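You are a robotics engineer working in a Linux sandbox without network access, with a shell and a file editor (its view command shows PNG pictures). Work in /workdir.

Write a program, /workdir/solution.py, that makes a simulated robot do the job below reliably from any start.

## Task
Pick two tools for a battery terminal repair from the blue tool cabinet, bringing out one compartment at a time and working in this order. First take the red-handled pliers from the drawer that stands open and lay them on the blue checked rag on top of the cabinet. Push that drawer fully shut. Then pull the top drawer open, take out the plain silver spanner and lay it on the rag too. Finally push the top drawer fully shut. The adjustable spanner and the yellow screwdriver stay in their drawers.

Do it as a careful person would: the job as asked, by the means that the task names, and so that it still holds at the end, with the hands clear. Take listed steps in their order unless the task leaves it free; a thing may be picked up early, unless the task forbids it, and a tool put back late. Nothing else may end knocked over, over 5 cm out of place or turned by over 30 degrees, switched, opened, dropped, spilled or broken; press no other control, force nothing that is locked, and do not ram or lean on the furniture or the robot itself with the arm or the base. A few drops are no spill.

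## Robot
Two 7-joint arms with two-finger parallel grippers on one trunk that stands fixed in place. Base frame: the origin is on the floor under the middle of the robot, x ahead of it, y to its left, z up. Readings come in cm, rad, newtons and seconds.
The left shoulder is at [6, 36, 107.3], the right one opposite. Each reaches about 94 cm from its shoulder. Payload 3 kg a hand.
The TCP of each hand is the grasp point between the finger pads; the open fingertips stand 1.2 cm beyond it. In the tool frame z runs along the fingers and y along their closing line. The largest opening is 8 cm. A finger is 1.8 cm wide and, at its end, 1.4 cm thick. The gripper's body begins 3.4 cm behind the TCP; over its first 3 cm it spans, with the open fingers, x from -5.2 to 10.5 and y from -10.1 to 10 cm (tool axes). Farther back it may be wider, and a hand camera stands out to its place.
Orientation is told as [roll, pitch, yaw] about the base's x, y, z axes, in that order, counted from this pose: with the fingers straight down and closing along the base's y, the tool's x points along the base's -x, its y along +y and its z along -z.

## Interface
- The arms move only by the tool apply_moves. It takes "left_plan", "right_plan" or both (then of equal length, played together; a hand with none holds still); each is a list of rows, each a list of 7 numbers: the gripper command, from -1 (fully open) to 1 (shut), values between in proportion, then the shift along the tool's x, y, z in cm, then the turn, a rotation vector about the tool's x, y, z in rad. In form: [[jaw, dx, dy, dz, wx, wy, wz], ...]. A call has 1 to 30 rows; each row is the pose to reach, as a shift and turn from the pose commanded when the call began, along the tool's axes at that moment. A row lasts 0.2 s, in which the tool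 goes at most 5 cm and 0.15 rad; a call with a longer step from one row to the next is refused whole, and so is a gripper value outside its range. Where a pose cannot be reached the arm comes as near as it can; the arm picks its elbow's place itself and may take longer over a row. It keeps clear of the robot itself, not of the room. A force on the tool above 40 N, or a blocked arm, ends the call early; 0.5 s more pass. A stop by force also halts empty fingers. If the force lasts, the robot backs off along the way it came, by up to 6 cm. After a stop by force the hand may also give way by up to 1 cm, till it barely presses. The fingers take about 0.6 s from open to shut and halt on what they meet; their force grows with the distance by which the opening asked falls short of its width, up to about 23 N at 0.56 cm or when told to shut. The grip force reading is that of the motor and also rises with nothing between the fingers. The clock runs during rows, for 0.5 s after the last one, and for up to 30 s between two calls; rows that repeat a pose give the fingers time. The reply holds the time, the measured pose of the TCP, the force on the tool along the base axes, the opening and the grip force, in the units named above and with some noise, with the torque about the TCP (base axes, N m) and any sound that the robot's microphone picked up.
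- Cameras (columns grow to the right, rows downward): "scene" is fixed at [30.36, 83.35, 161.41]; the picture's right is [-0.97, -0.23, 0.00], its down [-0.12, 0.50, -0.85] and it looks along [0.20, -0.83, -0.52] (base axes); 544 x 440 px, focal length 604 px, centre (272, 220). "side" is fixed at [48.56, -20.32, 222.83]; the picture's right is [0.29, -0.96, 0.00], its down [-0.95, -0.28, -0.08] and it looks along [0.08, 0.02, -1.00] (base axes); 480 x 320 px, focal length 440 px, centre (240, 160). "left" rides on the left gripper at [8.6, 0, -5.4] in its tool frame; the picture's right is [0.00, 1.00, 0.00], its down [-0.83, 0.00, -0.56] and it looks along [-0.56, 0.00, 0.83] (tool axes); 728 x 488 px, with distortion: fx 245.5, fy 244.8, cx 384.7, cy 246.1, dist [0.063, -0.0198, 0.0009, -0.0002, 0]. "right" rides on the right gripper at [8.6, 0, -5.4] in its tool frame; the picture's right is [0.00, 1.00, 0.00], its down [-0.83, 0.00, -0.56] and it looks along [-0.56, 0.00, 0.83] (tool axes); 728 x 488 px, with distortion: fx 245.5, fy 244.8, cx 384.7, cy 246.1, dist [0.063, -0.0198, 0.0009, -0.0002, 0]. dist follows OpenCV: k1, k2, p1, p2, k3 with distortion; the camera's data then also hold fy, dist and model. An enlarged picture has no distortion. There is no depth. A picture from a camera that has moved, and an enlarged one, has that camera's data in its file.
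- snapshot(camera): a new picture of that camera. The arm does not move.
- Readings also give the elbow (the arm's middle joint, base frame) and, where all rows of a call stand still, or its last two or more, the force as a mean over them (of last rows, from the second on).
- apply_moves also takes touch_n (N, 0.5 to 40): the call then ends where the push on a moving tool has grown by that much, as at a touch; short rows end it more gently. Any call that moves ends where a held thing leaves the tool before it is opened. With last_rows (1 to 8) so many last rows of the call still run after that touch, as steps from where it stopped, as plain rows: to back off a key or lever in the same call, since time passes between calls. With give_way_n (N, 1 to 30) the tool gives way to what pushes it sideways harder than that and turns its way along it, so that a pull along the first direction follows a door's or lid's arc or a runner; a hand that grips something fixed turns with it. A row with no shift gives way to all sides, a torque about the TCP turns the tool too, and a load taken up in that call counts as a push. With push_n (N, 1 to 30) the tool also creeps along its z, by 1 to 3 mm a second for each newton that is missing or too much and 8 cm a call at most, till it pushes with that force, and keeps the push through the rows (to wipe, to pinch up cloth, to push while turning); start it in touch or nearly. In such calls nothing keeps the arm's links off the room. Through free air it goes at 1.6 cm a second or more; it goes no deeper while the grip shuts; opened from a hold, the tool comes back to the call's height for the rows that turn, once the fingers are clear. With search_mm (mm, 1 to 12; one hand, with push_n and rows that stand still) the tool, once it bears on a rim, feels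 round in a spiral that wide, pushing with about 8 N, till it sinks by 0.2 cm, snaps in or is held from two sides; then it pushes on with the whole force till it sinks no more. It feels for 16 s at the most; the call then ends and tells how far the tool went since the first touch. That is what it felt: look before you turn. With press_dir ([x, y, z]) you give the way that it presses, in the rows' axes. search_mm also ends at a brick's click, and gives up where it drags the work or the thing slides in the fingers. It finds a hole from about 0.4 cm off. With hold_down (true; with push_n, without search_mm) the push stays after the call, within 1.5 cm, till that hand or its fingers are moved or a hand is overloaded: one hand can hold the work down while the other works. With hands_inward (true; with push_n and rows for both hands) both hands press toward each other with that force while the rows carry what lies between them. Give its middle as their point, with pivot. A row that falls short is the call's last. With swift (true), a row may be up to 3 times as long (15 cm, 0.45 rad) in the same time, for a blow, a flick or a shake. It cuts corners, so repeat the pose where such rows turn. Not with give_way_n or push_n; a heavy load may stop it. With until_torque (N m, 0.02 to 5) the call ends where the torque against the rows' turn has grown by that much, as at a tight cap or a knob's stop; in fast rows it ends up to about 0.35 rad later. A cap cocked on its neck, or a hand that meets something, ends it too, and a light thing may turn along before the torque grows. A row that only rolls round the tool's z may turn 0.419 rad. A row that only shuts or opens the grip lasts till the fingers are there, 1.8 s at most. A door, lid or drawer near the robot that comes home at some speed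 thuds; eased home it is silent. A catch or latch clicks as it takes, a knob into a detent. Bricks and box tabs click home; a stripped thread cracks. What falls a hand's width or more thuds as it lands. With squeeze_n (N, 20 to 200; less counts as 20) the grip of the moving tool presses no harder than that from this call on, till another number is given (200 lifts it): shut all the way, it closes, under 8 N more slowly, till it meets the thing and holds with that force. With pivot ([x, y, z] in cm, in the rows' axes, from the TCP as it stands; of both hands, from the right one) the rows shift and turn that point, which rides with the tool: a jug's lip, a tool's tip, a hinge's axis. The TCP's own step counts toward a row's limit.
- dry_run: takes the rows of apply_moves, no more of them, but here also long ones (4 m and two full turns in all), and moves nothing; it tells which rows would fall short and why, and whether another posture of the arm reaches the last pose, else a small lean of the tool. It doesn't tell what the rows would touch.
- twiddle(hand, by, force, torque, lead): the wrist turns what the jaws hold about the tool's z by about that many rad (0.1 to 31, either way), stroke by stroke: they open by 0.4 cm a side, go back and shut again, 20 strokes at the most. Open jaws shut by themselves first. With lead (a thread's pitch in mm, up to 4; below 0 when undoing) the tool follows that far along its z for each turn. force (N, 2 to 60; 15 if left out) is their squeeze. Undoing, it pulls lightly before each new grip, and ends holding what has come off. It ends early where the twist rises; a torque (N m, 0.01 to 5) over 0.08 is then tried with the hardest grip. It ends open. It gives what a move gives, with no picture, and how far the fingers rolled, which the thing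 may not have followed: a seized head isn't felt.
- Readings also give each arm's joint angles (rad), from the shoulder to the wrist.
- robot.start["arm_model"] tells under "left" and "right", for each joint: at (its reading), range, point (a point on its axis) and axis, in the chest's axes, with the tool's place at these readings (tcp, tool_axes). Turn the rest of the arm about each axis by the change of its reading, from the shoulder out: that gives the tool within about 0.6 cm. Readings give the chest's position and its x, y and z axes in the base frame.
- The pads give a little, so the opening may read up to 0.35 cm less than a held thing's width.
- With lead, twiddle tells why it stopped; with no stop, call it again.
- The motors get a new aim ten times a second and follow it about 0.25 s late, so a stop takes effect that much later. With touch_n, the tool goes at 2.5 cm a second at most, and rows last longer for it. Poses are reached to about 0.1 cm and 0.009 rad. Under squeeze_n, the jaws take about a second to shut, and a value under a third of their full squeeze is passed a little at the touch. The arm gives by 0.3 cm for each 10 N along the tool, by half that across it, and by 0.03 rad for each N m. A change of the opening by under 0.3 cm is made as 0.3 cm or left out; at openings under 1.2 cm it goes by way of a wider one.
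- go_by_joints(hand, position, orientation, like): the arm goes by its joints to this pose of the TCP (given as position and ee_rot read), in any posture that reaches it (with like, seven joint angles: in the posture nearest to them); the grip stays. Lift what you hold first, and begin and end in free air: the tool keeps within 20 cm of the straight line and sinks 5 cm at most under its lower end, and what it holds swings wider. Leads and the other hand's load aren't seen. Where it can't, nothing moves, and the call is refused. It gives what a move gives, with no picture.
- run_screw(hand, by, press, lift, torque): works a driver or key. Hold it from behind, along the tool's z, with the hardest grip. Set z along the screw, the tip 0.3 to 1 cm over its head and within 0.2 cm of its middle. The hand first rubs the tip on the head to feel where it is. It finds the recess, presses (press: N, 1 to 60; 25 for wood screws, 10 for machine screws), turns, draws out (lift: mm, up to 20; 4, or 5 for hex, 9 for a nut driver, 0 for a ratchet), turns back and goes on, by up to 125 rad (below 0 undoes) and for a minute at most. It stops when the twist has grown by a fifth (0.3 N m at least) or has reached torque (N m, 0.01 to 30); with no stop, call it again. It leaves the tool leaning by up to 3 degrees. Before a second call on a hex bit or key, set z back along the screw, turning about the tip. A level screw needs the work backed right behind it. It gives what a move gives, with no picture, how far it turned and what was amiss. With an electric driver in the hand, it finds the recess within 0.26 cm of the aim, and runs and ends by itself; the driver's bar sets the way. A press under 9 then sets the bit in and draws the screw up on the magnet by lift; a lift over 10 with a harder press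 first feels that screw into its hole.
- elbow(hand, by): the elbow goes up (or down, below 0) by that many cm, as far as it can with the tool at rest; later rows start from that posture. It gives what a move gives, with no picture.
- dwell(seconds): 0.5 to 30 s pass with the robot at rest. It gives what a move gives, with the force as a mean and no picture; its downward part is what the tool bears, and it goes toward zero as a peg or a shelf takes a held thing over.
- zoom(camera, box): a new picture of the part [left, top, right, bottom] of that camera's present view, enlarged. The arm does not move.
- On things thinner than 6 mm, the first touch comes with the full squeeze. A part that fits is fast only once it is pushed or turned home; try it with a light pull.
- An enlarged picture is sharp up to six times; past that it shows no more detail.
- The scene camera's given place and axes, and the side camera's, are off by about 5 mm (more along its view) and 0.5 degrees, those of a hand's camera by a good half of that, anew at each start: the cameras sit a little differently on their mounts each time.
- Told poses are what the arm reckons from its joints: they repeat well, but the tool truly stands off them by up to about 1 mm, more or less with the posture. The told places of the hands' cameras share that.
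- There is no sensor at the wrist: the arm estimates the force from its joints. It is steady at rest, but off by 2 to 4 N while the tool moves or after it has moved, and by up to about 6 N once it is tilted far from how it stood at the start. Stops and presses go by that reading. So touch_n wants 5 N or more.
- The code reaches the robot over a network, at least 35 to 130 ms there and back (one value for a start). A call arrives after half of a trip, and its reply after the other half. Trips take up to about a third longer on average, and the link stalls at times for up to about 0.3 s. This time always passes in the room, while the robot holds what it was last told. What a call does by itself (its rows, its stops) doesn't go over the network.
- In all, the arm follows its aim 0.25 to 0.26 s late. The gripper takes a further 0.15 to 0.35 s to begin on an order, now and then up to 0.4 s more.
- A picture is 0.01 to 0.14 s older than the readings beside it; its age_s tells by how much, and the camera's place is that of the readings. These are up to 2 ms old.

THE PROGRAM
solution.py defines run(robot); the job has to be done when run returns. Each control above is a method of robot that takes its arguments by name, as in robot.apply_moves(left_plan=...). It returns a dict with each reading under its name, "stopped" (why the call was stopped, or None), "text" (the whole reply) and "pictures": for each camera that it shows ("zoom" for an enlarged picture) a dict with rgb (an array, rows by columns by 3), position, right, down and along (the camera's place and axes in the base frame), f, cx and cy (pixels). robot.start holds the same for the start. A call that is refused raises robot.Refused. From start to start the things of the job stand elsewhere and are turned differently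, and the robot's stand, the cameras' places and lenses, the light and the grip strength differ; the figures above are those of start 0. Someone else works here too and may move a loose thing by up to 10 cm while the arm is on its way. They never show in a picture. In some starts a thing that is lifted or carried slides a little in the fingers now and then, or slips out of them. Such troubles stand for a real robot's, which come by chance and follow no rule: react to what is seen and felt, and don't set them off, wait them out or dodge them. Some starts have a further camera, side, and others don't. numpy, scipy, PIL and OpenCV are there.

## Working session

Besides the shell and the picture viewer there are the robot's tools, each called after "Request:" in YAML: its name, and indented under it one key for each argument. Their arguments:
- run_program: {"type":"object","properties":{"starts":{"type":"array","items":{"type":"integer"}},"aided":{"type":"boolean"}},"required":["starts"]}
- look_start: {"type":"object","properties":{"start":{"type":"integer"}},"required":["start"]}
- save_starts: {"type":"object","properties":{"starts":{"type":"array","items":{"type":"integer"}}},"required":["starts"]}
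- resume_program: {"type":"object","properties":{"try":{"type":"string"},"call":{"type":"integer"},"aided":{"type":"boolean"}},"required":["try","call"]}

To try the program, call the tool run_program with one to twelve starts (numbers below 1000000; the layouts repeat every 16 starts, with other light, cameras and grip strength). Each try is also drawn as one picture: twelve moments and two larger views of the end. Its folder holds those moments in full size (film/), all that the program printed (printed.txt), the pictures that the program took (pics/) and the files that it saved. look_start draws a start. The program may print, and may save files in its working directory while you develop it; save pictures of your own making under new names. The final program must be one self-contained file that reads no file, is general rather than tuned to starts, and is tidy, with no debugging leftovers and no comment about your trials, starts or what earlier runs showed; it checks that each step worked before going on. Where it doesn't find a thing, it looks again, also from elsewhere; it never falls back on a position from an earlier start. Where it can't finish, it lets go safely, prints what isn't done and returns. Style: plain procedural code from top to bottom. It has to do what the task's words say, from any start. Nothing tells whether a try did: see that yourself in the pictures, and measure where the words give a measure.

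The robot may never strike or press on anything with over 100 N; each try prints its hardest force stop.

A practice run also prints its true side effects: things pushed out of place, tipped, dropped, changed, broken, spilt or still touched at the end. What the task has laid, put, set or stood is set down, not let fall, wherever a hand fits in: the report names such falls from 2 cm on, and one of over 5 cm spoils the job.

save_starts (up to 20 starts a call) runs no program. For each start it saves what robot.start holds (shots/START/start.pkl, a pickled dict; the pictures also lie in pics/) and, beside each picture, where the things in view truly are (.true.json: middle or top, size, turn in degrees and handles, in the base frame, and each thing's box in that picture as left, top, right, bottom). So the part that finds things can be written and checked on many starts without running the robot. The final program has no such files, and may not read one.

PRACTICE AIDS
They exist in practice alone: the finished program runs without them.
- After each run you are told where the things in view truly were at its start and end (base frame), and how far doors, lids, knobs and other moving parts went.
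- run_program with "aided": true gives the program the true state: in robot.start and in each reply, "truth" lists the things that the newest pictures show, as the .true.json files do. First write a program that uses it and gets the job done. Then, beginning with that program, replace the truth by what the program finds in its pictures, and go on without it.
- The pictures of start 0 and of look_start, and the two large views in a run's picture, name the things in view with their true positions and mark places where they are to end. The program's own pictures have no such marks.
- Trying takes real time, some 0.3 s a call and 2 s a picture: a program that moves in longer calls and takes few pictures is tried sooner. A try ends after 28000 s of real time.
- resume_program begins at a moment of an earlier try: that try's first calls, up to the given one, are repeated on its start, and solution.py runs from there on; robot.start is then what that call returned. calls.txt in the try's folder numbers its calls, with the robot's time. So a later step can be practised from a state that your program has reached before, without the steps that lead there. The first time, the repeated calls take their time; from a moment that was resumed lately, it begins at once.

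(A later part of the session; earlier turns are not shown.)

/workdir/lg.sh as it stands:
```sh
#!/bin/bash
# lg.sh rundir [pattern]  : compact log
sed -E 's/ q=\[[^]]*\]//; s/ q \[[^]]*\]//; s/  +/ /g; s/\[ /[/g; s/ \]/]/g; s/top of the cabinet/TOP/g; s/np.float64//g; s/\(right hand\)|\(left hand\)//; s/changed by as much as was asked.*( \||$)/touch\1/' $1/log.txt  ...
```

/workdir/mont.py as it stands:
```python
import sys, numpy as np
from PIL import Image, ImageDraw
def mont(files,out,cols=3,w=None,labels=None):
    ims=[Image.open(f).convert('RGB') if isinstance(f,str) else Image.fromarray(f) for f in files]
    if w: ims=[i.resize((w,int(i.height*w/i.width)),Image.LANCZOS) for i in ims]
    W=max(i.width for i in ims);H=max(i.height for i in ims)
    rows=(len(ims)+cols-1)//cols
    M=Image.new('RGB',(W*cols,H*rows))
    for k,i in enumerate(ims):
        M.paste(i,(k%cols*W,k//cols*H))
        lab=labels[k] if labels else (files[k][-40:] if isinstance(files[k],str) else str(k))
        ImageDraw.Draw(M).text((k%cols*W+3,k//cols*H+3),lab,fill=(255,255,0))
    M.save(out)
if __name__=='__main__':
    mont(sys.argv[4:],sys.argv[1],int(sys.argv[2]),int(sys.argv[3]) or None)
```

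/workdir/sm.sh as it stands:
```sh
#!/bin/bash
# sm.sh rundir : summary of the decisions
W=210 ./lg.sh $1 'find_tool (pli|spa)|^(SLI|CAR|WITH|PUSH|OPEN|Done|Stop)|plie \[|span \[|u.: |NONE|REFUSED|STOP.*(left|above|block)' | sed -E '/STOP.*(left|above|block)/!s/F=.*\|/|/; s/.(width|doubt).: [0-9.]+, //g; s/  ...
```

Request:
run_program:
  starts: [123,177,178,179,180,181,182,183,185,188,189,190]
  aided: true

```text
start 123: the program ran to its end; ended at 427 s after 181 calls; force stops 0; side effects: none; picture: runs/014_start123/film.png
truly, at the start (base frame, cm): pliers middle [53.2, 8.1, 73.7], turned 150.0 degrees; blue checked rag middle [84.2, -12.2, 96.3], its own corners [[71.1, -0.5, 96.3], [72.3, -24.4, 96.3], [96.5, -23.4, 96.3], [95.3, 0.5, 96.3]], 100% lying open; second tool cabinet drawer middle [45.3, -8.0, 75.5], slid to 30.0 (shut 0.0, open 37.5); top tool cabinet drawer middle [75.3, -8.0, 86.3], slid to 0.0 (shut 0.0, open 37.5); adjustable spanner middle [51.1, -21.9, 73.7], turned -88.0 degrees
truly, at the end (base frame, cm): pliers middle [83.3, -18.0, 97.1], turned -174.0 degrees; blue checked rag middle [84.2, -12.2, 96.3], its own corners [[71.1, -0.5, 96.3], [72.3, -24.4, 96.3], [96.4, -23.4, 96.3], [95.3, 0.5, 96.3]], 100% lying open; second tool cabinet drawer middle [75.3, -8.0, 75.5], slid to -0.0 (shut 0.0, open 37.5); top tool cabinet drawer middle [75.3, -8.0, 86.3], slid to -0.0 (shut 0.0, open 37.5); spanner middle [84.0, -8.7, 96.8], turned -176.0 degrees
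truly, parts that move: second tool cabinet drawer slides from 0 (shut) to 375 (open) mm: 300 at the start, -0 to 300.1 on the way, -0 at the end; top tool cabinet drawer slides from 0 (shut) to 375 (open) mm: 0 at the start, 0 to 368.8 on the way, -0 at the end; third tool cabinet drawer slides from 0 (shut) to 375 (open) mm: 0 at the start, 0 to 0 on the way, 0 at the end; fourth tool cabinet drawer slides from 0 (shut) to 375 (open) mm: 0 at the start, 0 to 0 on the way, 0 at the end; digital scale tare button slides from 0 (shut) to 2 (open) mm: -0 at the start, -0 to -0 on the way, -0 at the end
Done: the pliers and the spanner lie on the rag and both drawers are shut.

start 177: the program ran to its end; ended at 349 s after 148 calls; force stops 0; side effects: none; picture: runs/014_start177/film.png
truly, at the start (base frame, cm): pliers middle [64.4, 1.8, 73.7], turned -135.0 degrees; blue checked rag middle [94.2, -17.2, 96.3], its own corners [[81.1, -5.5, 96.3], [82.3, -29.4, 96.3], [106.5, -28.4, 96.3], [105.3, -4.5, 96.3]], 100% lying open; second tool cabinet drawer middle [55.3, -13.0, 75.5], slid to 30.0 (shut 0.0, open 37.5); top tool cabinet drawer middle [85.3, -13.0, 86.3], slid to 0.0 (shut 0.0, open 37.5)
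truly, at the end (base frame, cm): pliers middle [94.0, -21.6, 97.1], turned -176.0 degrees; blue checked rag middle [94.2, -17.2, 96.3], its own corners [[81.1, -5.5, 96.3], [82.4, -29.4, 96.3], [106.5, -28.3, 96.3], [105.3, -4.5, 96.3]], 100% lying open; second tool cabinet drawer middle [85.3, -13.0, 75.5], slid to -0.0 (shut 0.0, open 37.5); top tool cabinet drawer middle [48.1, -13.0, 86.3], slid to 37.16 (shut 0.0, open 37.5); spanner middle [76.4, -33.4, 97.6], turned -170.0 degrees
truly, parts that move: second tool cabinet drawer slides from 0 (shut) to 375 (open) mm: 300 at the start, -0 to 300 on the way, -0 at the end; top tool cabinet drawer slides from 0 (shut) to 375 (open) mm: 0 at the start, 0 to 371.6 on the way, 371.6 at the end; third tool cabinet drawer slides from 0 (shut) to 375 (open) mm: 0 at the start, 0 to 0 on the way, 0 at the end; fourth tool cabinet drawer slides from 0 (shut) to 375 (open) mm: 0 at the start, 0 to 0 on the way, 0 at the end; digital scale tare button slides from 0 (shut) to 2 (open) mm: -0 at the start, -0 to -0 on the way, -0 at the end
Stopped, since the spanner could not be found. Not done: lay the spanner on the rag; shut the top drawer; check the tools on the rag.

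start 178: the program ran to its end; ended at 513 s after 214 calls; force stops 0; side effects: none; picture: runs/014_start178/film.png
truly, at the start (base frame, cm): pliers middle [46.1, 15.0, 73.7], turned 136.0 degrees; blue checked rag middle [84.2, -12.2, 96.3], its own corners [[71.1, -0.5, 96.3], [72.3, -24.4, 96.3], [96.5, -23.4, 96.3], [95.3, 0.5, 96.3]], 100% lying open; second tool cabinet drawer middle [45.3, -8.0, 75.5], slid to 30.0 (shut 0.0, open 37.5); top tool cabinet drawer middle [75.3, -8.0, 86.3], slid to 0.0 (shut 0.0, open 37.5)
truly, at the end (base frame, cm): pliers middle [84.7, -18.4, 97.1], turned 1.0 degrees; blue checked rag middle [84.2, -12.2, 96.3], its own corners [[71.2, -0.5, 96.3], [72.3, -24.4, 96.3], [96.4, -23.4, 96.3], [95.3, 0.5, 96.3]], 100% lying open; second tool cabinet drawer middle [75.3, -8.0, 75.5], slid to -0.0 (shut 0.0, open 37.5); top tool cabinet drawer middle [75.3, -8.0, 86.3], slid to -0.0 (shut 0.0, open 37.5); spanner middle [85.2, -8.1, 96.8], turned 2.0 degrees
truly, parts that move: second tool cabinet drawer slides from 0 (shut) to 375 (open) mm: 300 at the start, -0 to 300 on the way, -0 at the end; top tool cabinet drawer slides from 0 (shut) to 375 (open) mm: 0 at the start, 0 to 369.5 on the way, -0 at the end; digital scale tare button slides from 0 (shut) to 2 (open) mm: -0 at the start, -0 to -0 on the way, -0 at the end; third tool cabinet drawer slides from 0 (shut) to 375 (open) mm: 0 at the start, 0 to 0 on the way, 0 at the end
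Done: the pliers and the spanner lie on the rag and both drawers are shut.

start 179: the program ran to its end; ended at 510 s after 223 calls; force stops 0; side effects: none; picture: runs/014_start179/film.png
truly, at the start (base frame, cm): pliers middle [64.6, -2.4, 73.7], turned -29.0 degrees; blue checked rag middle [94.2, -12.2, 96.3], its own corners [[81.1, -0.5, 96.3], [82.3, -24.4, 96.3], [106.5, -23.4, 96.3], [105.3, 0.5, 96.3]], 100% lying open; second tool cabinet drawer middle [55.3, -8.0, 75.5], slid to 30.0 (shut 0.0, open 37.5); top tool cabinet drawer middle [85.3, -8.0, 86.3], slid to 0.0 (shut 0.0, open 37.5)
truly, at the end (base frame, cm): pliers middle [92.4, -18.5, 97.1], turned 1.0 degrees; blue checked rag middle [94.2, -12.2, 96.3], its own corners [[81.0, -0.6, 96.3], [82.4, -24.4, 96.3], [106.5, -23.3, 96.3], [105.2, 0.5, 96.3]], 100% lying open; second tool cabinet drawer middle [85.3, -8.0, 75.5], slid to -0.0 (shut 0.0, open 37.5); top tool cabinet drawer middle [85.3, -8.0, 86.3], slid to -0.0 (shut 0.0, open 37.5); spanner middle [91.2, -8.9, 96.8], turned -176.0 degrees
truly, parts that move: second tool cabinet drawer slides from 0 (shut) to 375 (open) mm: 300 at the start, -0 to 300 on the way, -0 at the end; top tool cabinet drawer slides from 0 (shut) to 375 (open) mm: 0 at the start, 0 to 369.5 on the way, -0 at the end; third tool cabinet drawer slides from 0 (shut) to 375 (open) mm: 0 at the start, 0 to 0 on the way, 0 at the end; fourth tool cabinet drawer slides from 0 (shut) to 375 (open) mm: 0 at the start, 0 to 0 on the way, 0 at the end; fifth tool cabinet drawer slides from 0 (shut) to 375 (open) mm: 0 at the start, 0 to 0 on the way, 0 at the end
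Done: the pliers and the spanner lie on the rag and both drawers are shut.

start 180: the program ran to its end; ended at 561 s after 245 calls; force stops 0; side effects: none; picture: runs/014_start180/film.png
truly, at the start (base frame, cm): pliers middle [50.3, -3.8, 73.7], turned -65.0 degrees; blue checked rag middle [94.2, -12.2, 96.3], its own corners [[81.1, -0.5, 96.3], [82.3, -24.4, 96.3], [106.4, -23.4, 96.3], [105.3, 0.5, 96.3]], 100% lying open; second tool cabinet drawer middle [55.3, -8.0, 75.5], slid to 30.0 (shut 0.0, open 37.5); top tool cabinet drawer middle [85.3, -8.0, 86.3], slid to 0.0 (shut 0.0, open 37.5)
truly, at the end (base frame, cm): pliers middle [92.2, -18.3, 97.1], turned 3.0 degrees; blue checked rag middle [94.2, -12.2, 96.3], its own corners [[81.1, -0.5, 96.3], [82.3, -24.4, 96.3], [106.4, -23.4, 96.3], [105.3, 0.5, 96.3]], 100% lying open; second tool cabinet drawer middle [85.3, -8.0, 75.5], slid to -0.0 (shut 0.0, open 37.5); top tool cabinet drawer middle [85.3, -8.0, 86.3], slid to -0.0 (shut 0.0, open 37.5); spanner middle [92.0, -8.4, 96.8], turned 4.0 degrees
truly, parts that move: second tool cabinet drawer slides from 0 (shut) to 375 (open) mm: 300 at the start, -0 to 370.9 on the way, -0 at the end; top tool cabinet drawer slides from 0 (shut) to 375 (open) mm: 0 at the start, 0 to 371.2 on the way, -0 at the end; third tool cabinet drawer slides from 0 (shut) to 375 (open) mm: 0 at the start, 0 to 0 on the way, 0 at the end; fourth tool cabinet drawer slides from 0 (shut) to 375 (open) mm: 0 at the start, 0 to 0 on the way, 0 at the end; digital scale tare button slides from 0 (shut) to 2 (open) mm: -0 at the start, -0 to -0 on the way, -0 at the end
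Done: the pliers and the spanner lie on the rag and both drawers are shut.

start 181: the program ran to its end; ended at 739 s after 328 calls; force stops 0; side effects: none; picture: runs/014_start181/film.png
truly, at the start (base frame, cm): pliers middle [67.5, -5.6, 73.7], turned -73.0 degrees; blue checked rag middle [94.2, -17.2, 96.3], its own corners [[81.1, -5.5, 96.3], [82.3, -29.4, 96.3], [106.5, -28.4, 96.3], [105.3, -4.5, 96.3]], 100% lying open; second tool cabinet drawer middle [55.3, -13.0, 75.5], slid to 30.0 (shut 0.0, open 37.5); top tool cabinet drawer middle [85.3, -13.0, 86.3], slid to 0.0 (shut 0.0, open 37.5)
truly, at the end (base frame, cm): pliers middle [93.0, -23.1, 97.1], turned 3.0 degrees; blue checked rag middle [94.2, -17.1, 96.3], its own corners [[81.2, -5.4, 96.3], [82.2, -28.9, 96.3], [106.3, -28.4, 96.3], [105.4, -4.5, 96.3]], 100% lying open; second tool cabinet drawer middle [85.3, -13.0, 75.5], slid to -0.0 (shut 0.0, open 37.5); top tool cabinet drawer middle [85.3, -13.0, 86.3], slid to -0.0 (shut 0.0, open 37.5); spanner middle [91.7, -11.6, 96.8], turned 4.0 degrees
truly, parts that move: second tool cabinet drawer slides from 0 (shut) to 375 (open) mm: 300 at the start, -0 to 371.3 on the way, -0 at the end; top tool cabinet drawer slides from 0 (shut) to 375 (open) mm: 0 at the start, 0 to 371.5 on the way, -0 at the end; third tool cabinet drawer slides from 0 (shut) to 375 (open) mm: 0 at the start, 0 to 0 on the way, 0 at the end; fourth tool cabinet drawer slides from 0 (shut) to 375 (open) mm: 0 at the start, 0 to 0 on the way, 0 at the end; digital scale tare button slides from 0 (shut) to 2 (open) mm: -0 at the start, -0 to -0 on the way, -0 at the end
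Done: the pliers and the spanner lie on the rag and both drawers are shut.

start 182: the program ran to its end; ended at 412 s after 180 calls; force stops 0; side effects: none; picture: runs/014_start182/film.png
truly, at the start (base frame, cm): pliers middle [52.8, 4.8, 73.7], turned 42.0 degrees; blue checked rag middle [89.2, -17.2, 96.3], its own corners [[76.1, -5.5, 96.3], [77.3, -29.4, 96.3], [101.5, -28.4, 96.3], [100.3, -4.5, 96.3]], 100% lying open; second tool cabinet drawer middle [50.3, -13.0, 75.5], slid to 30.0 (shut 0.0, open 37.5); top tool cabinet drawer middle [80.3, -13.0, 86.3], slid to 0.0 (shut 0.0, open 37.5)
truly, at the end (base frame, cm): pliers middle [89.5, -23.1, 97.1], turned 4.0 degrees; blue checked rag middle [89.2, -17.1, 96.3], its own corners [[76.1, -5.4, 96.3], [77.3, -29.2, 96.3], [101.3, -28.3, 96.3], [100.2, -4.5, 96.3]], 100% lying open; second tool cabinet drawer middle [80.3, -13.0, 75.5], slid to -0.0 (shut 0.0, open 37.5); top tool cabinet drawer middle [80.3, -13.0, 86.3], slid to -0.0 (shut 0.0, open 37.5); spanner middle [89.1, -13.3, 96.8], turned -177.0 degrees
truly, parts that move: second tool cabinet drawer slides from 0 (shut) to 375 (open) mm: 300 at the start, -0 to 300 on the way, -0 at the end; top tool cabinet drawer slides from 0 (shut) to 375 (open) mm: 0 at the start, 0 to 371.4 on the way, -0 at the end; third tool cabinet drawer slides from 0 (shut) to 375 (open) mm: 0 at the start, 0 to 0 on the way, 0 at the end; fourth tool cabinet drawer slides from 0 (shut) to 375 (open) mm: 0 at the start, 0 to 0 on the way, 0 at the end; digital scale tare button slides from 0 (shut) to 2 (open) mm: -0 at the start, -0 to -0 on the way, -0 at the end
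Done: the pliers and the spanner lie on the rag and both drawers are shut.

start 183: the program ran to its end; ended at 428 s after 179 calls; force stops 0; side effects: none; picture: runs/014_start183/film.png
truly, at the start (base frame, cm): pliers middle [69.7, 3.1, 73.7], turned -48.0 degrees; blue checked rag middle [94.2, -12.2, 96.3], its own corners [[81.1, -0.5, 96.3], [82.3, -24.4, 96.3], [106.5, -23.4, 96.3], [105.3, 0.5, 96.3]], 100% lying open; second tool cabinet drawer middle [55.3, -8.0, 75.5], slid to 30.0 (shut 0.0, open 37.5); top tool cabinet drawer middle [85.3, -8.0, 86.3], slid to 0.0 (shut 0.0, open 37.5)
truly, at the end (base frame, cm): pliers middle [91.8, -18.3, 97.1], turned -176.0 degrees; blue checked rag middle [94.2, -12.2, 96.3], its own corners [[81.1, -0.5, 96.3], [82.4, -24.4, 96.3], [106.5, -23.4, 96.3], [105.3, 0.5, 96.3]], 100% lying open; second tool cabinet drawer middle [85.3, -8.0, 75.5], slid to -0.0 (shut 0.0, open 37.5); top tool cabinet drawer middle [85.3, -8.0, 86.3], slid to -0.0 (shut 0.0, open 37.5); spanner middle [91.9, -8.5, 96.8], turned -177.0 degrees
truly, parts that move: second tool cabinet drawer slides from 0 (shut) to 375 (open) mm: 300 at the start, -0 to 370.2 on the way, -0 at the end; top tool cabinet drawer slides from 0 (shut) to 375 (open) mm: 0 at the start, 0 to 368.6 on the way, -0 at the end; digital scale tare button slides from 0 (shut) to 2 (open) mm: -0 at the start, -0 to -0 on the way, -0 at the end; third tool cabinet drawer slides from 0 (shut) to 375 (open) mm: 0 at the start, 0 to 0 on the way, 0 at the end; fourth tool cabinet drawer slides from 0 (shut) to 375 (open) mm: 0 at the start, 0 to 0 on the way, 0 at the end
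Done: the pliers and the spanner lie on the rag and both drawers are shut.

start 185: the program ran to its end; ended at 1210 s after 490 calls; force stops 0; side effects: none; picture: runs/014_start185/film.png
truly, at the start (base frame, cm): pliers middle [41.3, 5.5, 73.7], turned 123.0 degrees; blue checked rag middle [84.2, -12.2, 96.3], its own corners [[71.1, -0.5, 96.3], [72.3, -24.4, 96.3], [96.5, -23.4, 96.3], [95.3, 0.5, 96.3]], 100% lying open; second tool cabinet drawer middle [45.3, -8.0, 75.5], slid to 30.0 (shut 0.0, open 37.5); top tool cabinet drawer middle [75.3, -8.0, 86.3], slid to 0.0 (shut 0.0, open 37.5)
truly, at the end (base frame, cm): pliers middle [83.4, -18.4, 97.1], turned -179.0 degrees; blue checked rag middle [84.2, -12.2, 96.3], its own corners [[71.1, -0.5, 96.3], [72.4, -24.4, 96.3], [96.4, -23.4, 96.3], [95.3, 0.5, 96.3]], 100% lying open; second tool cabinet drawer middle [75.3, -8.0, 75.5], slid to -0.0 (shut 0.0, open 37.5); top tool cabinet drawer middle [75.3, -8.0, 86.3], slid to -0.0 (shut 0.0, open 37.5); spanner middle [84.6, -7.8, 96.8], turned 4.0 degrees
truly, parts that move: second tool cabinet drawer slides from 0 (shut) to 375 (open) mm: 300 at the start, -0 to 369.7 on the way, -0 at the end; top tool cabinet drawer slides from 0 (shut) to 375 (open) mm: 0 at the start, 0 to 370.3 on the way, -0 at the end; third tool cabinet drawer slides from 0 (shut) to 375 (open) mm: 0 at the start, 0 to 0 on the way, 0 at the end; fourth tool cabinet drawer slides from 0 (shut) to 375 (open) mm: 0 at the start, 0 to 0 on the way, 0 at the end; digital scale tare button slides from 0 (shut) to 2 (open) mm: -0 at the start, -0 to -0 on the way, -0 at the end
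Done: the pliers and the spanner lie on the rag and both drawers are shut.

start 188: the program ran to its end; ended at 402 s after 175 calls; force stops 0; side effects: none; picture: runs/014_start188/film.png
truly, at the start (base frame, cm): pliers middle [56.7, -3.5, 73.7], turned 15.0 degrees; blue checked rag middle [84.2, -12.2, 96.3], its own corners [[71.1, -0.5, 96.3], [72.3, -24.4, 96.3], [96.5, -23.4, 96.3], [95.3, 0.5, 96.3]], 100% lying open; second tool cabinet drawer middle [45.3, -8.0, 75.5], slid to 30.0 (shut 0.0, open 37.5); top tool cabinet drawer middle [75.3, -8.0, 86.3], slid to 0.0 (shut 0.0, open 37.5)
truly, at the end (base frame, cm): pliers middle [84.9, -18.2, 97.1], turned 3.0 degrees; blue checked rag middle [84.2, -12.1, 96.3], its own corners [[71.1, -0.4, 96.3], [72.3, -24.3, 96.3], [96.3, -23.4, 96.3], [95.3, 0.5, 96.3]], 100% lying open; second tool cabinet drawer middle [75.3, -8.0, 75.5], slid to -0.0 (shut 0.0, open 37.5); top tool cabinet drawer middle [75.3, -8.0, 86.3], slid to -0.0 (shut 0.0, open 37.5); spanner middle [83.2, -8.5, 96.8], turned -176.0 degrees
truly, parts that move: second tool cabinet drawer slides from 0 (shut) to 375 (open) mm: 300 at the start, -0 to 300 on the way, -0 at the end; top tool cabinet drawer slides from 0 (shut) to 375 (open) mm: 0 at the start, 0 to 369.8 on the way, -0 at the end; digital scale tare button slides from 0 (shut) to 2 (open) mm: -0 at the start, -0 to -0 on the way, -0 at the end; third tool cabinet drawer slides from 0 (shut) to 375 (open) mm: 0 at the start, 0 to 0 on the way, 0 at the end
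Done: the pliers and the spanner lie on the rag and both drawers are shut.

start 189: the program ran to its end; ended at 389 s after 165 calls; force stops 0; side effects: none; picture: runs/014_start189/film.png
truly, at the start (base frame, cm): pliers middle [71.8, 13.1, 73.7], turned 36.0 degrees; blue checked rag middle [94.2, -12.2, 96.3], its own corners [[81.1, -0.5, 96.3], [82.3, -24.4, 96.3], [106.4, -23.4, 96.3], [105.3, 0.5, 96.3]], 100% lying open; second tool cabinet drawer middle [55.3, -8.0, 75.5], slid to 30.0 (shut 0.0, open 37.5); top tool cabinet drawer middle [85.3, -8.0, 86.3], slid to 0.0 (shut 0.0, open 37.5)
truly, at the end (base frame, cm): pliers middle [92.2, -19.9, 97.1], turned -178.0 degrees; blue checked rag middle [94.2, -12.2, 96.3], its own corners [[81.1, -0.5, 96.3], [82.3, -24.4, 96.3], [106.4, -23.4, 96.3], [105.3, 0.4, 96.3]], 100% lying open; second tool cabinet drawer middle [85.3, -8.0, 75.5], slid to -0.0 (shut 0.0, open 37.5); top tool cabinet drawer middle [85.3, -8.0, 86.3], slid to -0.0 (shut 0.0, open 37.5); spanner middle [92.1, -8.0, 96.8], turned 4.0 degrees
truly, parts that move: second tool cabinet drawer slides from 0 (shut) to 375 (open) mm: 300 at the start, -0 to 371.1 on the way, -0 at the end; top tool cabinet drawer slides from 0 (shut) to 375 (open) mm: 0 at the start, 0 to 370.5 on the way, -0 at the end; third tool cabinet drawer slides from 0 (shut) to 375 (open) mm: 0 at the start, 0 to 0 on the way, 0 at the end; digital scale tare button slides from 0 (shut) to 2 (open) mm: -0 at the start, -0 to -0 on the way, -0 at the end; fourth tool cabinet drawer slides from 0 (shut) to 375 (open) mm: 0 at the start, 0 to 0 on the way, 0 at the end
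Done: the pliers and the spanner lie on the rag and both drawers are shut.

start 190: the program ran to its end; ended at 493 s after 216 calls; force stops 0; side effects: none; picture: runs/014_start190/film.png
truly, at the start (base frame, cm): pliers middle [44.6, 36.1, 73.7], turned 104.0 degrees; blue checked rag middle [82.3, 58.0, 96.3], its own corners [[64.8, 57.0, 96.3], [82.5, 41.0, 96.3], [98.9, 58.8, 96.3], [81.2, 74.8, 96.3]], 100% lying open; second tool cabinet drawer middle [51.8, 33.4, 75.5], slid to 30.0 (shut 0.0, open 37.5); top tool cabinet drawer middle [73.0, 54.6, 86.3], slid to 0.0 (shut 0.0, open 37.5)
truly, at the end (base frame, cm): pliers middle [79.6, 61.1, 97.1], turned 50.0 degrees; blue checked rag middle [82.2, 58.0, 96.3], its own corners [[64.8, 57.0, 96.3], [82.5, 41.0, 96.3], [98.8, 58.7, 96.3], [81.1, 74.8, 96.3]], 100% lying open; second tool cabinet drawer middle [73.0, 54.6, 75.5], slid to -0.0 (shut 0.0, open 37.5); top tool cabinet drawer middle [73.0, 54.6, 86.3], slid to -0.0 (shut 0.0, open 37.5); spanner middle [85.9, 55.6, 96.8], turned -131.0 degrees
truly, parts that move: second tool cabinet drawer slides from 0 (shut) to 375 (open) mm: 300 at the start, -0 to 362.7 on the way, -0 at the end; top tool cabinet drawer slides from 0 (shut) to 375 (open) mm: 0 at the start, 0 to 369.5 on the way, -0 at the end; third tool cabinet drawer slides from 0 (shut) to 375 (open) mm: 0 at the start, 0 to 0 on the way, 0 at the end; fourth tool cabinet drawer slides from 0 (shut) to 375 (open) mm: 0 at the start, 0 to 0 on the way, 0 at the end
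Done: the pliers and the spanner lie on the rag and both drawers are shut.
```

```bash
cd /workdir; W=170 ./lg.sh runs/014_start177 | sed -n '/LAY_ON_RAG .\x27spanner/,$p' | grep -vE '^ #[0-9]+ go|choose cost 0.[0-9] \{\}' | tail -50; ls runs/014_start177/pics | tail -16
```

```text
CARRY []
 #110 ap6 t=273 p=[-20.82 -18.7 84.97] F=[-0. -1. 2.] w=1.36 g=28 | span [-20.21 -21.15 84.1] y108 t1
 #111 ap5 t=274 p=[-20.82 -18.71 87.35] F=[-1. -0. -0.] w=1.36 g=28 | span [-20.21 -21.15 86.5] y108 t1
 #112 ap3 t=275 p=[-20.83 -18.68 90.1] F=[0. 1. 0.] w=1.36 g=28 | span [-20.21 -21.15 89.2] y107 t1
 #113 ap7 t=277 p=[-20.85 -18.68 101.21] F=[-2. 0. 0.] w=1.36 g=28 | span [-20.21 -21.15 100.3] y108 t1
 #114 ap14 t=281 p=[-20.8 -18.72 101.25] F=[-1. 1. 1.] w=1.36 g=28 | span [-18.3 -18.85 100.4] y-180 t1
DROP at 4.7
 #115 ap14 t=284 p=[4.67 -20.28 101.37] F=[-0. -0. 1.] w=1.36 g=28 | span [7.19 -20.37 100.5] y-180 t0
 #116 ap6 t=287 p=[4.66 -20.27 101.34] F=[1. 1. 2.] w=7.99 g=0 | span [7.39 -20.27 97.6] y-170 t90
 #117 ap6 t=289 p=[4.66 -20.27 101.34] F=[1. 1. 2.] w=0.00 g=22 
WITHDRAW []
 #118 ap5 t=292 p=[4.73 -20.31 105.33] F=[0. 0. 0.] w=0.00 g=22 {'touch_n': 15} 
LOOK [0.2, 0]
 #120 ap6 t=298 p=[-13.11 -0.01 111.31] F=[-1. 1. 2.] w=7.99 g=0 
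 #121 snapshot {'camera': 'right'}
 find_tool screwdriver in 0: [-26.58 14.4] y-94 s0.00 fit 0.71 (0.6s)
 find_tool spanner in 0: [-25.58 16.4] y89 s0.00 fit 0.22 (0.3s)
LOOK [0.45, 0]
 #126 ap6 t=308 p=[4.69 -0.01 117.96] F=[0. 2. 2.] w=7.99 g=0 
 #127 snapshot {'camera': 'right'}
 find_rag (True, array([25.92, -3.8 , 0.05])) (0.0s)
 find_tool pliers in TOP: [25.32 -9.25] y-176 s0.00 fit 0.89 (1.7s)
 find_tool spanner in TOP: [25.32 -7.25] y5 s0.00 fit 0.22 (0.4s)
LOOK [0.2, 1]
 #131 ap6 t=317 p=[-13.41 7.85 111.32] F=[-0. -1. 1.] w=7.99 g=0 
 #132 snapshot {'camera': 'right'}
 find_tool screwdriver in 0: [-26.33 14.15] y-94 s0.00 fit 0.76 (0.6s)
 find_tool spanner in 0: [-25.33 16.15] y89 s0.00 fit 0.21 (0.4s)
LOOK [0.45, 1]
 #136 ap6 t=326 p=[11.19 -6.37 117.91] F=[-1. 1. 3.] w=7.99 g=0 
 #137 snapshot {'camera': 'right'}
 find_rag (True, array([25.42, -3.3 , 0.05])) (0.0s)
 find_tool pliers in TOP: [25.32 -9.] y-176 s0.00 fit 0.90 (1.7s)
 find_tool spanner in TOP: [25.32 -7.] y4 s0.00 fit 0.23 (0.4s)
LOOK [0.2, 2]
 #139 ap6 t=332 p=[-13.4 -7.77 111.32] F=[-1. -0. 2.] w=7.99 g=0 
 #140 snapshot {'camera': 'right'}
 find_tool screwdriver in 0: [-8.33 20.9] y-137 s0.00 fit 0.13 (0.6s)
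 find_tool spanner in 0: [-17.58 14.15] y40 s0.00 fit 0.17 (0.3s)
LOOK [0.45, 2]
 #145 ap6 t=342 p=[7.67 2.58 117.94] F=[1. 1. 0.] w=7.99 g=0 
 #146 snapshot {'camera': 'right'}
 find_rag (True, array([25.92, -4.3 , 0.05])) (0.0s)
 find_tool pliers in TOP: [25.57 -9.25] y-176 s0.00 fit 0.90 (1.6s)
 find_tool spanner in TOP: [16.32 22.75] y105 s0.00 fit 0.27 (0.4s)
Stopped, since the spanner could not be found. Not done: lay the spanner on the rag; shut the top drawer; check the tools on the rag.
LET_GO []
 #147 ap6 t=346 p=[7.67 2.59 117.93] F=[1. 1. -0.] w=7.00 g=0 
WITHDRAW []
 #148 ap6 t=349 p=[5.29 4.19 120.68] F=[2. 0. 0.] w=7.00 g=0 {'touch_n': 15} 
132_right.json
132_right.png
134_right.json
134_right.png
151_right.json
151_right.png
158_right.json
158_right.png
163_right.json
163_right.png
169_right.json
169_right.png
172_right.json
172_right.png
179_right.json
179_right.png
```

```bash
cd /workdir; for r in runs/014_start18{1,5}; do echo == $r; ./sm.sh $r | grep -vE '^ #[0-9]+ ap[0-9]+ t=[0-9]+ p=[^F]*\|' ; done | cut -c1-150
```

```text
== runs/014_start181
 #1 go t=4 p=[-27.45 54.33 124.4] | plie [-1.79 7.36 73.7] y-73 t1; sec=30.00; top=0.00
 pliers in 1: [-1.22 7.65] y-72 fit 0.90 
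 choose NONE 
PUSH_DRAWER [1, 37.1]
 pliers in 1: [-8.25 7.65] y-72 fit 0.92 
 choose cost 1.2 {'u': -1.8, 'v': 0.0, 'facing': 0.0, 'tilt': 0.58, 'spin': 3.14} goal [25.18 -9.29 0.05]
 pliers in 1: [-8.25 7.4] y-73 fit 0.95 
 pliers in 1: [-8.25 7.4] y-73 fit 0.81 
CARRY []
WITHDRAW []
 pliers in 1: [-14.25 -16.6] y86 fit 0.18 
 pliersT 0.72 ; choose cost 1.3 {'u': 0.3, 'v': 0.0, 'facing': 0.0, 'tilt': 0.58, 'spin': 3.14} goal [23.38 -9.41 0.05]
 pliersT 0.73 ; pliersT 0.67 ;CARRY []
 #57 ap9 t=136 p=[16.92 -5.3 101.48] F=[-1. -1. 0.] w=2.14 g=0 STOP row 4 : the held thing left the tool; the commanded pose is now | plie [14.12 -3.9
WITHDRAW []
 pliers in 1: [-14.25 -16.6] y86 fit 0.18 
 pliersT 0.93 ; choose cost 1.5 {'u': -1.8, 'v': 0.0, 'facing': 0.0, 'tilt': 0.47, 'spin': 3.14} goal [23.88 -9.41 0.05]
 pliersT 0.92 ; pliersT 0.84 ;CARRY []
 pliersT 0.91 ;PUSH_DRAWER [1, 0.0]
 #121 snapshot {'camera': 'right'} | span [-4.28 -3.94 84.1] y1 t1
 spanner in 0: [-4.65 -3.85] y1 fit 0.77 
 choose cost 1.4 {'u': 0.3, 'v': 0.0, 'facing': 0.0, 'tilt': 0.58, 'spin': 3.14} goal [22.91 -0.43 0.05]
 spanner in 0: [-4.4 -4.1] y0 fit 0.78 
 spanner in 0: [-4.4 -4.1] y0 fit 0.53 
CARRY []
 #140 ap7 t=323 p=[-7.28 -4.11 101.53] F=[-0. -1. -1.] w=0.00 g=28 ['heard: thud'] STOP row 7 : the held thing left the tool; the commanded pose is no
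WITHDRAW []
 spanner in 0: [-7.65 -4.1] y0 fit 0.78 
 choose cost 3.1 {'u': -4.2, 'v': 0.0, 'facing': 0.0, 'tilt': 0.35, 'spin': 3.14} goal [22.91 -0.43 0.05]
 choose cost 0.5 {'u': 2.5, 'v': 0.0, 'above': 0.0, 'facing': 3.14, 'tilt': 0.0, 'spin': 3.14} goal (-6, -6)
 spanner in 0: [-7.9 -4.1] y1 fit 0.76 
 spanner in 0: [-8.4 -3.85] y-179 fit 0.38 
SLIDE []
WITHDRAW []
 spanner in 0: [-13.9 -9.85] y2 fit 0.87 
 choose cost 3.0 {'u': 4.2, 'v': 0.0, 'facing': 3.14, 'tilt': 0.33, 'spin': 0.0} goal [22.91 -0.43 0.05]
 choose NONE 
 spanner in 0: [-13.4 -10.1] y2 fit 0.82 
 spanner in 0: [-13.4 -10.1] y1 fit 0.57 
CARRY []
 #183 ap7 t=421 p=[-11.65 -9.99 99.3] F=[2. 1. 0.] w=0.00 g=28 ['heard: thud'] STOP row 5 : the held thing left the tool; the commanded pose is now | 
WITHDRAW []
 spanner in 0: [-15.9 -10.1] y2 fit 0.89 
 choose cost 1.5 {'u': -2.0, 'v': 0.0, 'facing': 0.0, 'tilt': 0.47, 'spin': 3.14} goal [22.91 -0.43 0.05]
 spanner in 0: [-15.4 -10.1] y2 fit 0.82 
 spanner in 0: [-13.9 -11.1] y102 fit 0.16 
WITHDRAW []
 spanner in 0: [-22.65 -5.6] y1 fit 0.85 
 choose cost 3.8 {'u': 4.2, 'v': 0.0, 'facing': 3.14, 'tilt': 0.33, 'spin': 0.0} goal [22.91 -0.43 0.05]
 choose cost 0.3 {'u': 0.3, 'v': 0.0, 'above': 0.0, 'facing': 0.0, 'tilt': 0.0, 'spin': 3.14} goal (6, 0)
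 spanner in 0: [-22.65 -5.6] y0 fit 0.73 
 spanner in 0: [-22.65 -5.6] y1 fit 0.63 
SLIDE []
WITHDRAW []
 spanner in 0: [-16.65 -5.85] y1 fit 0.86 
 choose cost 1.2 {'u': -2.0, 'v': 0.0, 'facing': 0.0, 'tilt': 0.58, 'spin': 3.14} goal [25.21 -0.31 0.05]
 spanner in 0: [-16.65 -5.85] y1 fit 0.83 
 spanner in 0: [-16.65 -5.85] y1 fit 0.60 
CARRY []
 #234 ap5 t=542 p=[-18.59 -5.87 87.68] F=[0. -1. -1.] w=0.00 g=31 STOP row 5 : the held thing left the tool; the commanded pose is now | span [-16.78 
WITHDRAW []
 spanner in 0: [-16.9 -5.85] y2 fit 0.89 
 choose cost 2.3 {'u': -2.0, 'v': 0.0, 'facing': 0.0, 'tilt': 0.47, 'spin': 3.14} goal [22.91 -0.43 0.05]
 spanner in 0: [-16.65 -5.85] y1 fit 0.85 
 spanner in 0: [-16.65 -5.85] y2 fit 0.63 
CARRY []
WITHDRAW []
 spanner in 0: [-9.15 12.15] y-100 fit 0.21 
 pliersT 0.91 ; spannerT 0.44 ; spanner in 0: [-9.65 11.9] y-99 fit 0.22 
 pliersT 0.87 ; spannerT 0.43 ; spanner in 0: [-9.4 11.65] y-98 fit 0.21 
 pliersT 0.89 ; spannerT 0.43 ; choose cost 2.6 {'u': -2.0, 'v': 0.0, 'facing': 0.0, 'tilt': 0.58, 'spin': 3.14} goal [22.84 1.07 0.05]
 spannerT 0.41 ; spannerT 0.41 ;CARRY []
 pliersT 0.91 ; spannerT 0.81 ;PUSH_DRAWER [0, 0.0]
 spannerT 0.79 ; pliersT 0.91 ; pliersT 0.91 ; spannerT 0.79 ;Done: the pliers and the spanner lie on the rag and both drawers are shut.
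== runs/014_start185
 #1 go t=4 p=[-3.32 44.92 124.5] | plie [-18.13 13.62 73.7] y123 t1; sec=30.00; top=0.00
 pliers in 1: [-18.48 12.9] y122 fit 0.93 
 choose cost 4.3 {'u': -6.5, 'v': 0.0, 'facing': 0.0, 'tilt': 0.18, 'spin': 0.0} goal [25.18 -9.29 0.05]
PUSH_DRAWER [1, 37.1]
 pliers in 1: [-25.5 12.9] y122 fit 0.94 
 choose cost 4.0 {'u': -6.5, 'v': 0.0, 'facing': 0.0, 'tilt': 0.0, 'spin': 0.0} goal [25.18 -9.29 0.05]
 choose cost 2.1 {'u': -6.5, 'v': -0.5, 'above': 0.0, 'facing': 0.0, 'tilt': 0.0, 'spin': 0.0} goal (6, 0)
 pliers in 1: [-25.5 13.15] y123 fit 0.91 
 pliers in 1: [-25.25 12.9] y123 fit 0.80 
SLIDE []
WITHDRAW []
 pliers in 1: [-19.5 13.4] y126 fit 0.94 
 choose cost 0.3 {'u': 0.3, 'v': 0.0, 'facing': 3.14, 'tilt': 0.2, 'spin': 3.14} goal [25.18 -9.29 0.05]
 pliers in 1: [-19.5 13.65] y127 fit 0.94 
 pliers in 1: [-19.5 13.65] y127 fit 0.90 
CARRY []
WITHDRAW []
 pliers in 1: [-20.25 -11.6] y35 s0.24 fit 0.57 
 choose NONE 
 choose cost 10.1 {'u': 0.17, 'v': 6.72, 'above': 1.3, 'facing': 2.25, 'tilt': 0.43, 'spin': 0.0} goal (3, 10)
 pliers in 1: [-20.25 -11.1] y37 s0.24 fit 0.53 
 pliers in 1: [-20. -10.85] y41 s0.24 fit 0.42 
SLIDE []
WITHDRAW []
 pliers in 1: [-19.75 -11.1] y31 s0.24 fit 0.60 
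 choose NONE 
 choose cost 9.7 {'u': -0.58, 'v': 7.46, 'above': 1.3, 'facing': 2.47, 'tilt': 0.43, 'spin': 0.0} goal (3, 10)
 pliers in 1: [-20. -10.85] y31 s0.24 fit 0.56 
 pliers in 1: [-20. -10.6] y34 s0.24 fit 0.41 
SLIDE []
WITHDRAW []
 pliers in 1: [-19.5 -10.6] y29 s0.24 fit 0.63 
 choose NONE 
 choose cost 9.5 {'u': -0.58, 'v': 7.46, 'above': 1.3, 'facing': 2.47, 'tilt': 0.43, 'spin': 0.0} goal (3, 10)
 pliers in 1: [-19.75 -10.35] y30 s0.24 fit 0.59 
 pliers in 1: [-19.75 -10.35] y30 s0.24 fit 0.41 
SLIDE []
WITHDRAW []
 pliers in 1: [-19.25 -10.35] y27 s0.24 fit 0.64 
 choose NONE 
 choose cost 9.5 {'u': -0.58, 'v': 7.46, 'above': 1.3, 'facing': 2.47, 'tilt': 0.43, 'spin': 0.0} goal (3, 10)
 pliers in 1: [-19.5 -10.1] y28 s0.24 fit 0.61 
 pliers in 1: [-19.75 -10.1] y28 s0.24 fit 0.43 
SLIDE []
WITHDRAW []
 pliers in 1: [-19. -9.85] y25 s0.24 fit 0.66 
 choose NONE 
 choose cost 8.9 {'u': 1.08, 'v': 4.83, 'above': 1.3, 'facing': 4.94, 'tilt': 0.52, 'spin': 0.0} goal (3, 10)
 pliers in 1: [-19.5 -9.35] y25 s0.24 fit 0.46 
 pliers in 1: [-19.5 -8.6] y27 s0.12 fit 0.37 
SLIDE []
WITHDRAW []
 pliers in 1: [-19. -9.85] y25 s0.24 fit 0.66 
 choose NONE 
 choose cost 8.7 {'u': 0.17, 'v': 6.72, 'above': 1.3, 'facing': 2.25, 'tilt': 0.43, 'spin': 0.0} goal (3, 10)
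 pliers in 1: [-19.25 -9.6] y27 s0.24 fit 0.62 
 pliers in 1: [-19. -9.35] y28 s0.24 fit 0.43 
SLIDE []
WITHDRAW []
 pliers in 1: [-19. -9.35] y16 s0.24 fit 0.67 
 choose NONE 
 choose cost 8.5 {'u': -0.58, 'v': 7.46, 'above': 1.3, 'facing': 2.47, 'tilt': 0.43, 'spin': 0.0} goal (3, 10)
 pliers in 1: [-19.25 -8.85] y19 s0.24 fit 0.63 
 pliers in 1: [-19.25 -8.85] y18 s0.24 fit 0.44 
SLIDE []
WITHDRAW []
 pliers in 1: [-18.75 -8.85] y14 s0.24 fit 0.67 
 choose NONE 
 choose cost 8.0 {'u': -0.58, 'v': 7.46, 'above': 1.3, 'facing': 2.47, 'tilt': 0.43, 'spin': 0.0} goal (3, 10)
 pliers in 1: [-19. -8.6] y15 s0.24 fit 0.63 
 pliers in 1: [-19. -8.6] y14 s0.24 fit 0.44 
SLIDE []
WITHDRAW []
 pliers in 1: [-18.75 -8.35] y7 s0.24 fit 0.69 
 choose NONE 
 choose cost 8.2 {'u': 1.08, 'v': 4.83, 'above': 1.3, 'facing': 4.94, 'tilt': 0.85, 'spin': 3.14} goal (3, 10)
 pliers in 1: [-18.75 -8.1] y7 s0.24 fit 0.65 
 pliers in 1: [-18.75 -8.1] y8 s0.24 fit 0.50 
SLIDE []
WITHDRAW []
 pliers in 1: [-19. -8.1] y3 s0.24 fit 0.69 
 choose NONE 
 choose cost 7.9 {'u': -6.42, 'v': 7.46, 'above': 1.3, 'facing': 3.81, 'tilt': 0.85, 'spin': 3.14} goal (3, 10)
 pliers in 1: [-19.25 -8.1] y2 s0.24 fit 0.64 
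 pliers in 1: [-19.5 -8.1] y2 s0.24 fit 0.44 
SLIDE []
WITHDRAW []
 pliers in 1: [-19.75 -6.6] y-7 s0.24 fit 0.57 
 choose cost 0.3 {'u': 0.3, 'v': 0.0, 'facing': 3.14, 'tilt': 0.18, 'spin': 0.0} goal [25.18 -9.29 0.05]
 pliers in 1: [-20. -6.35] y-8 s0.24 fit 0.57 
 pliers in 1: [-20. -6.35] y-9 s0.24 fit 0.47 
CARRY []
 pliersT 0.87 ;PUSH_DRAWER [1, 0.0]
 #348 snapshot {'camera': 'right'} | span [-23.53 -11.88 84.1] y-123 t1
 spanner in 0: [-23.32 -11.6] y-123 fit 0.84 
 choose cost 2.6 {'u': -4.2, 'v': 0.0, 'facing': 0.0, 'tilt': 0.0, 'spin': 3.14} goal [22.34 1.57 0.05]
 choose cost 1.1 {'u': -2.0, 'v': 0.0, 'above': 0.0, 'facing': 0.0, 'tilt': 0.47, 'spin': 3.14} goal (6, 0)
 spanner in 0: [-23.32 -11.85] y-123 fit 0.82 
 spanner in 0: [-23.32 -11.85] y-123 fit 0.81 
SLIDE []
WITHDRAW []
 spanner in 0: [-17.32 -11.85] y-123 fit 0.89 
 choose cost 0.7 {'u': -2.0, 'v': 0.0, 'facing': 0.0, 'tilt': 0.2, 'spin': 3.14} goal [24.71 0.19 0.05]
 spanner in 0: [-17.07 -11.85] y-123 fit 0.88 
 spanner in 0: [-17.07 -11.6] y-123 fit 0.86 
CARRY []
WITHDRAW []
 spanner in 0: [-10.32 12.15] y-100 fit 0.21 
 pliersT 0.87 ; spannerT 0.52 ; spanner in 0: [-10.07 12.15] y-100 fit 0.21 
 pliersT 0.88 ; spannerT 0.49 ; spanner in 0: [-10.32 11.65] y-99 fit 0.22 
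 pliersT 0.90 ; spannerT 0.51 ; choose cost 0.6 {'u': -2.0, 'v': 0.0, 'facing': 0.0, 'tilt': 0.18, 'spin': 0.0} goal [24.71 -0.31 0.05]
 spannerT 0.50 ; spannerT 0.47 ;CARRY []
 #436 ap12 t=1092 p=[11.79 -3.1 101.45] F=[-1. 1. 1.] w=0.00 g=28 STOP row 6 : the held thing left the tool; the commanded pose is now | span [11.07 -
WITHDRAW []
 spanner in 0: [-10.32 11.9] y-99 fit 0.22 
 pliersT 0.88 ; spannerT 0.74 ; choose cost 0.6 {'u': 0.3, 'v': 0.0, 'facing': 0.0, 'tilt': 0.35, 'spin': 3.14} goal [24.71 0.19 0.05]
 spannerT 0.73 ; spannerT 0.64 ;CARRY []
 pliersT 0.87 ; spannerT 0.75 ;PUSH_DRAWER [0, 0.0]
 spannerT 0.74 ; pliersT 0.87 ; pliersT 0.87 ; spannerT 0.74 ;Done: the pliers and the spanner lie on the rag and both drawers are shut.
```

```bash
cd /workdir; ls runs/014_start177/pics/*.png | tail -7; python3 mont.py tmp/m.png 2 1400 runs/014_start177/pics/158_right.png runs/014_start177/pics/169_right.png runs/014_start177/pics/179_right.png runs/014_start177/pics/151_right.png; mkdir -p keep; cp -r runs/014_start177 runs/014_start181 runs/014_start185 keep/
```

```text
runs/014_start177/pics/134_right.png
runs/014_start177/pics/151_right.png
runs/014_start177/pics/158_right.png
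runs/014_start177/pics/163_right.png
runs/014_start177/pics/169_right.png
runs/014_start177/pics/172_right.png
runs/014_start177/pics/179_right.png
```

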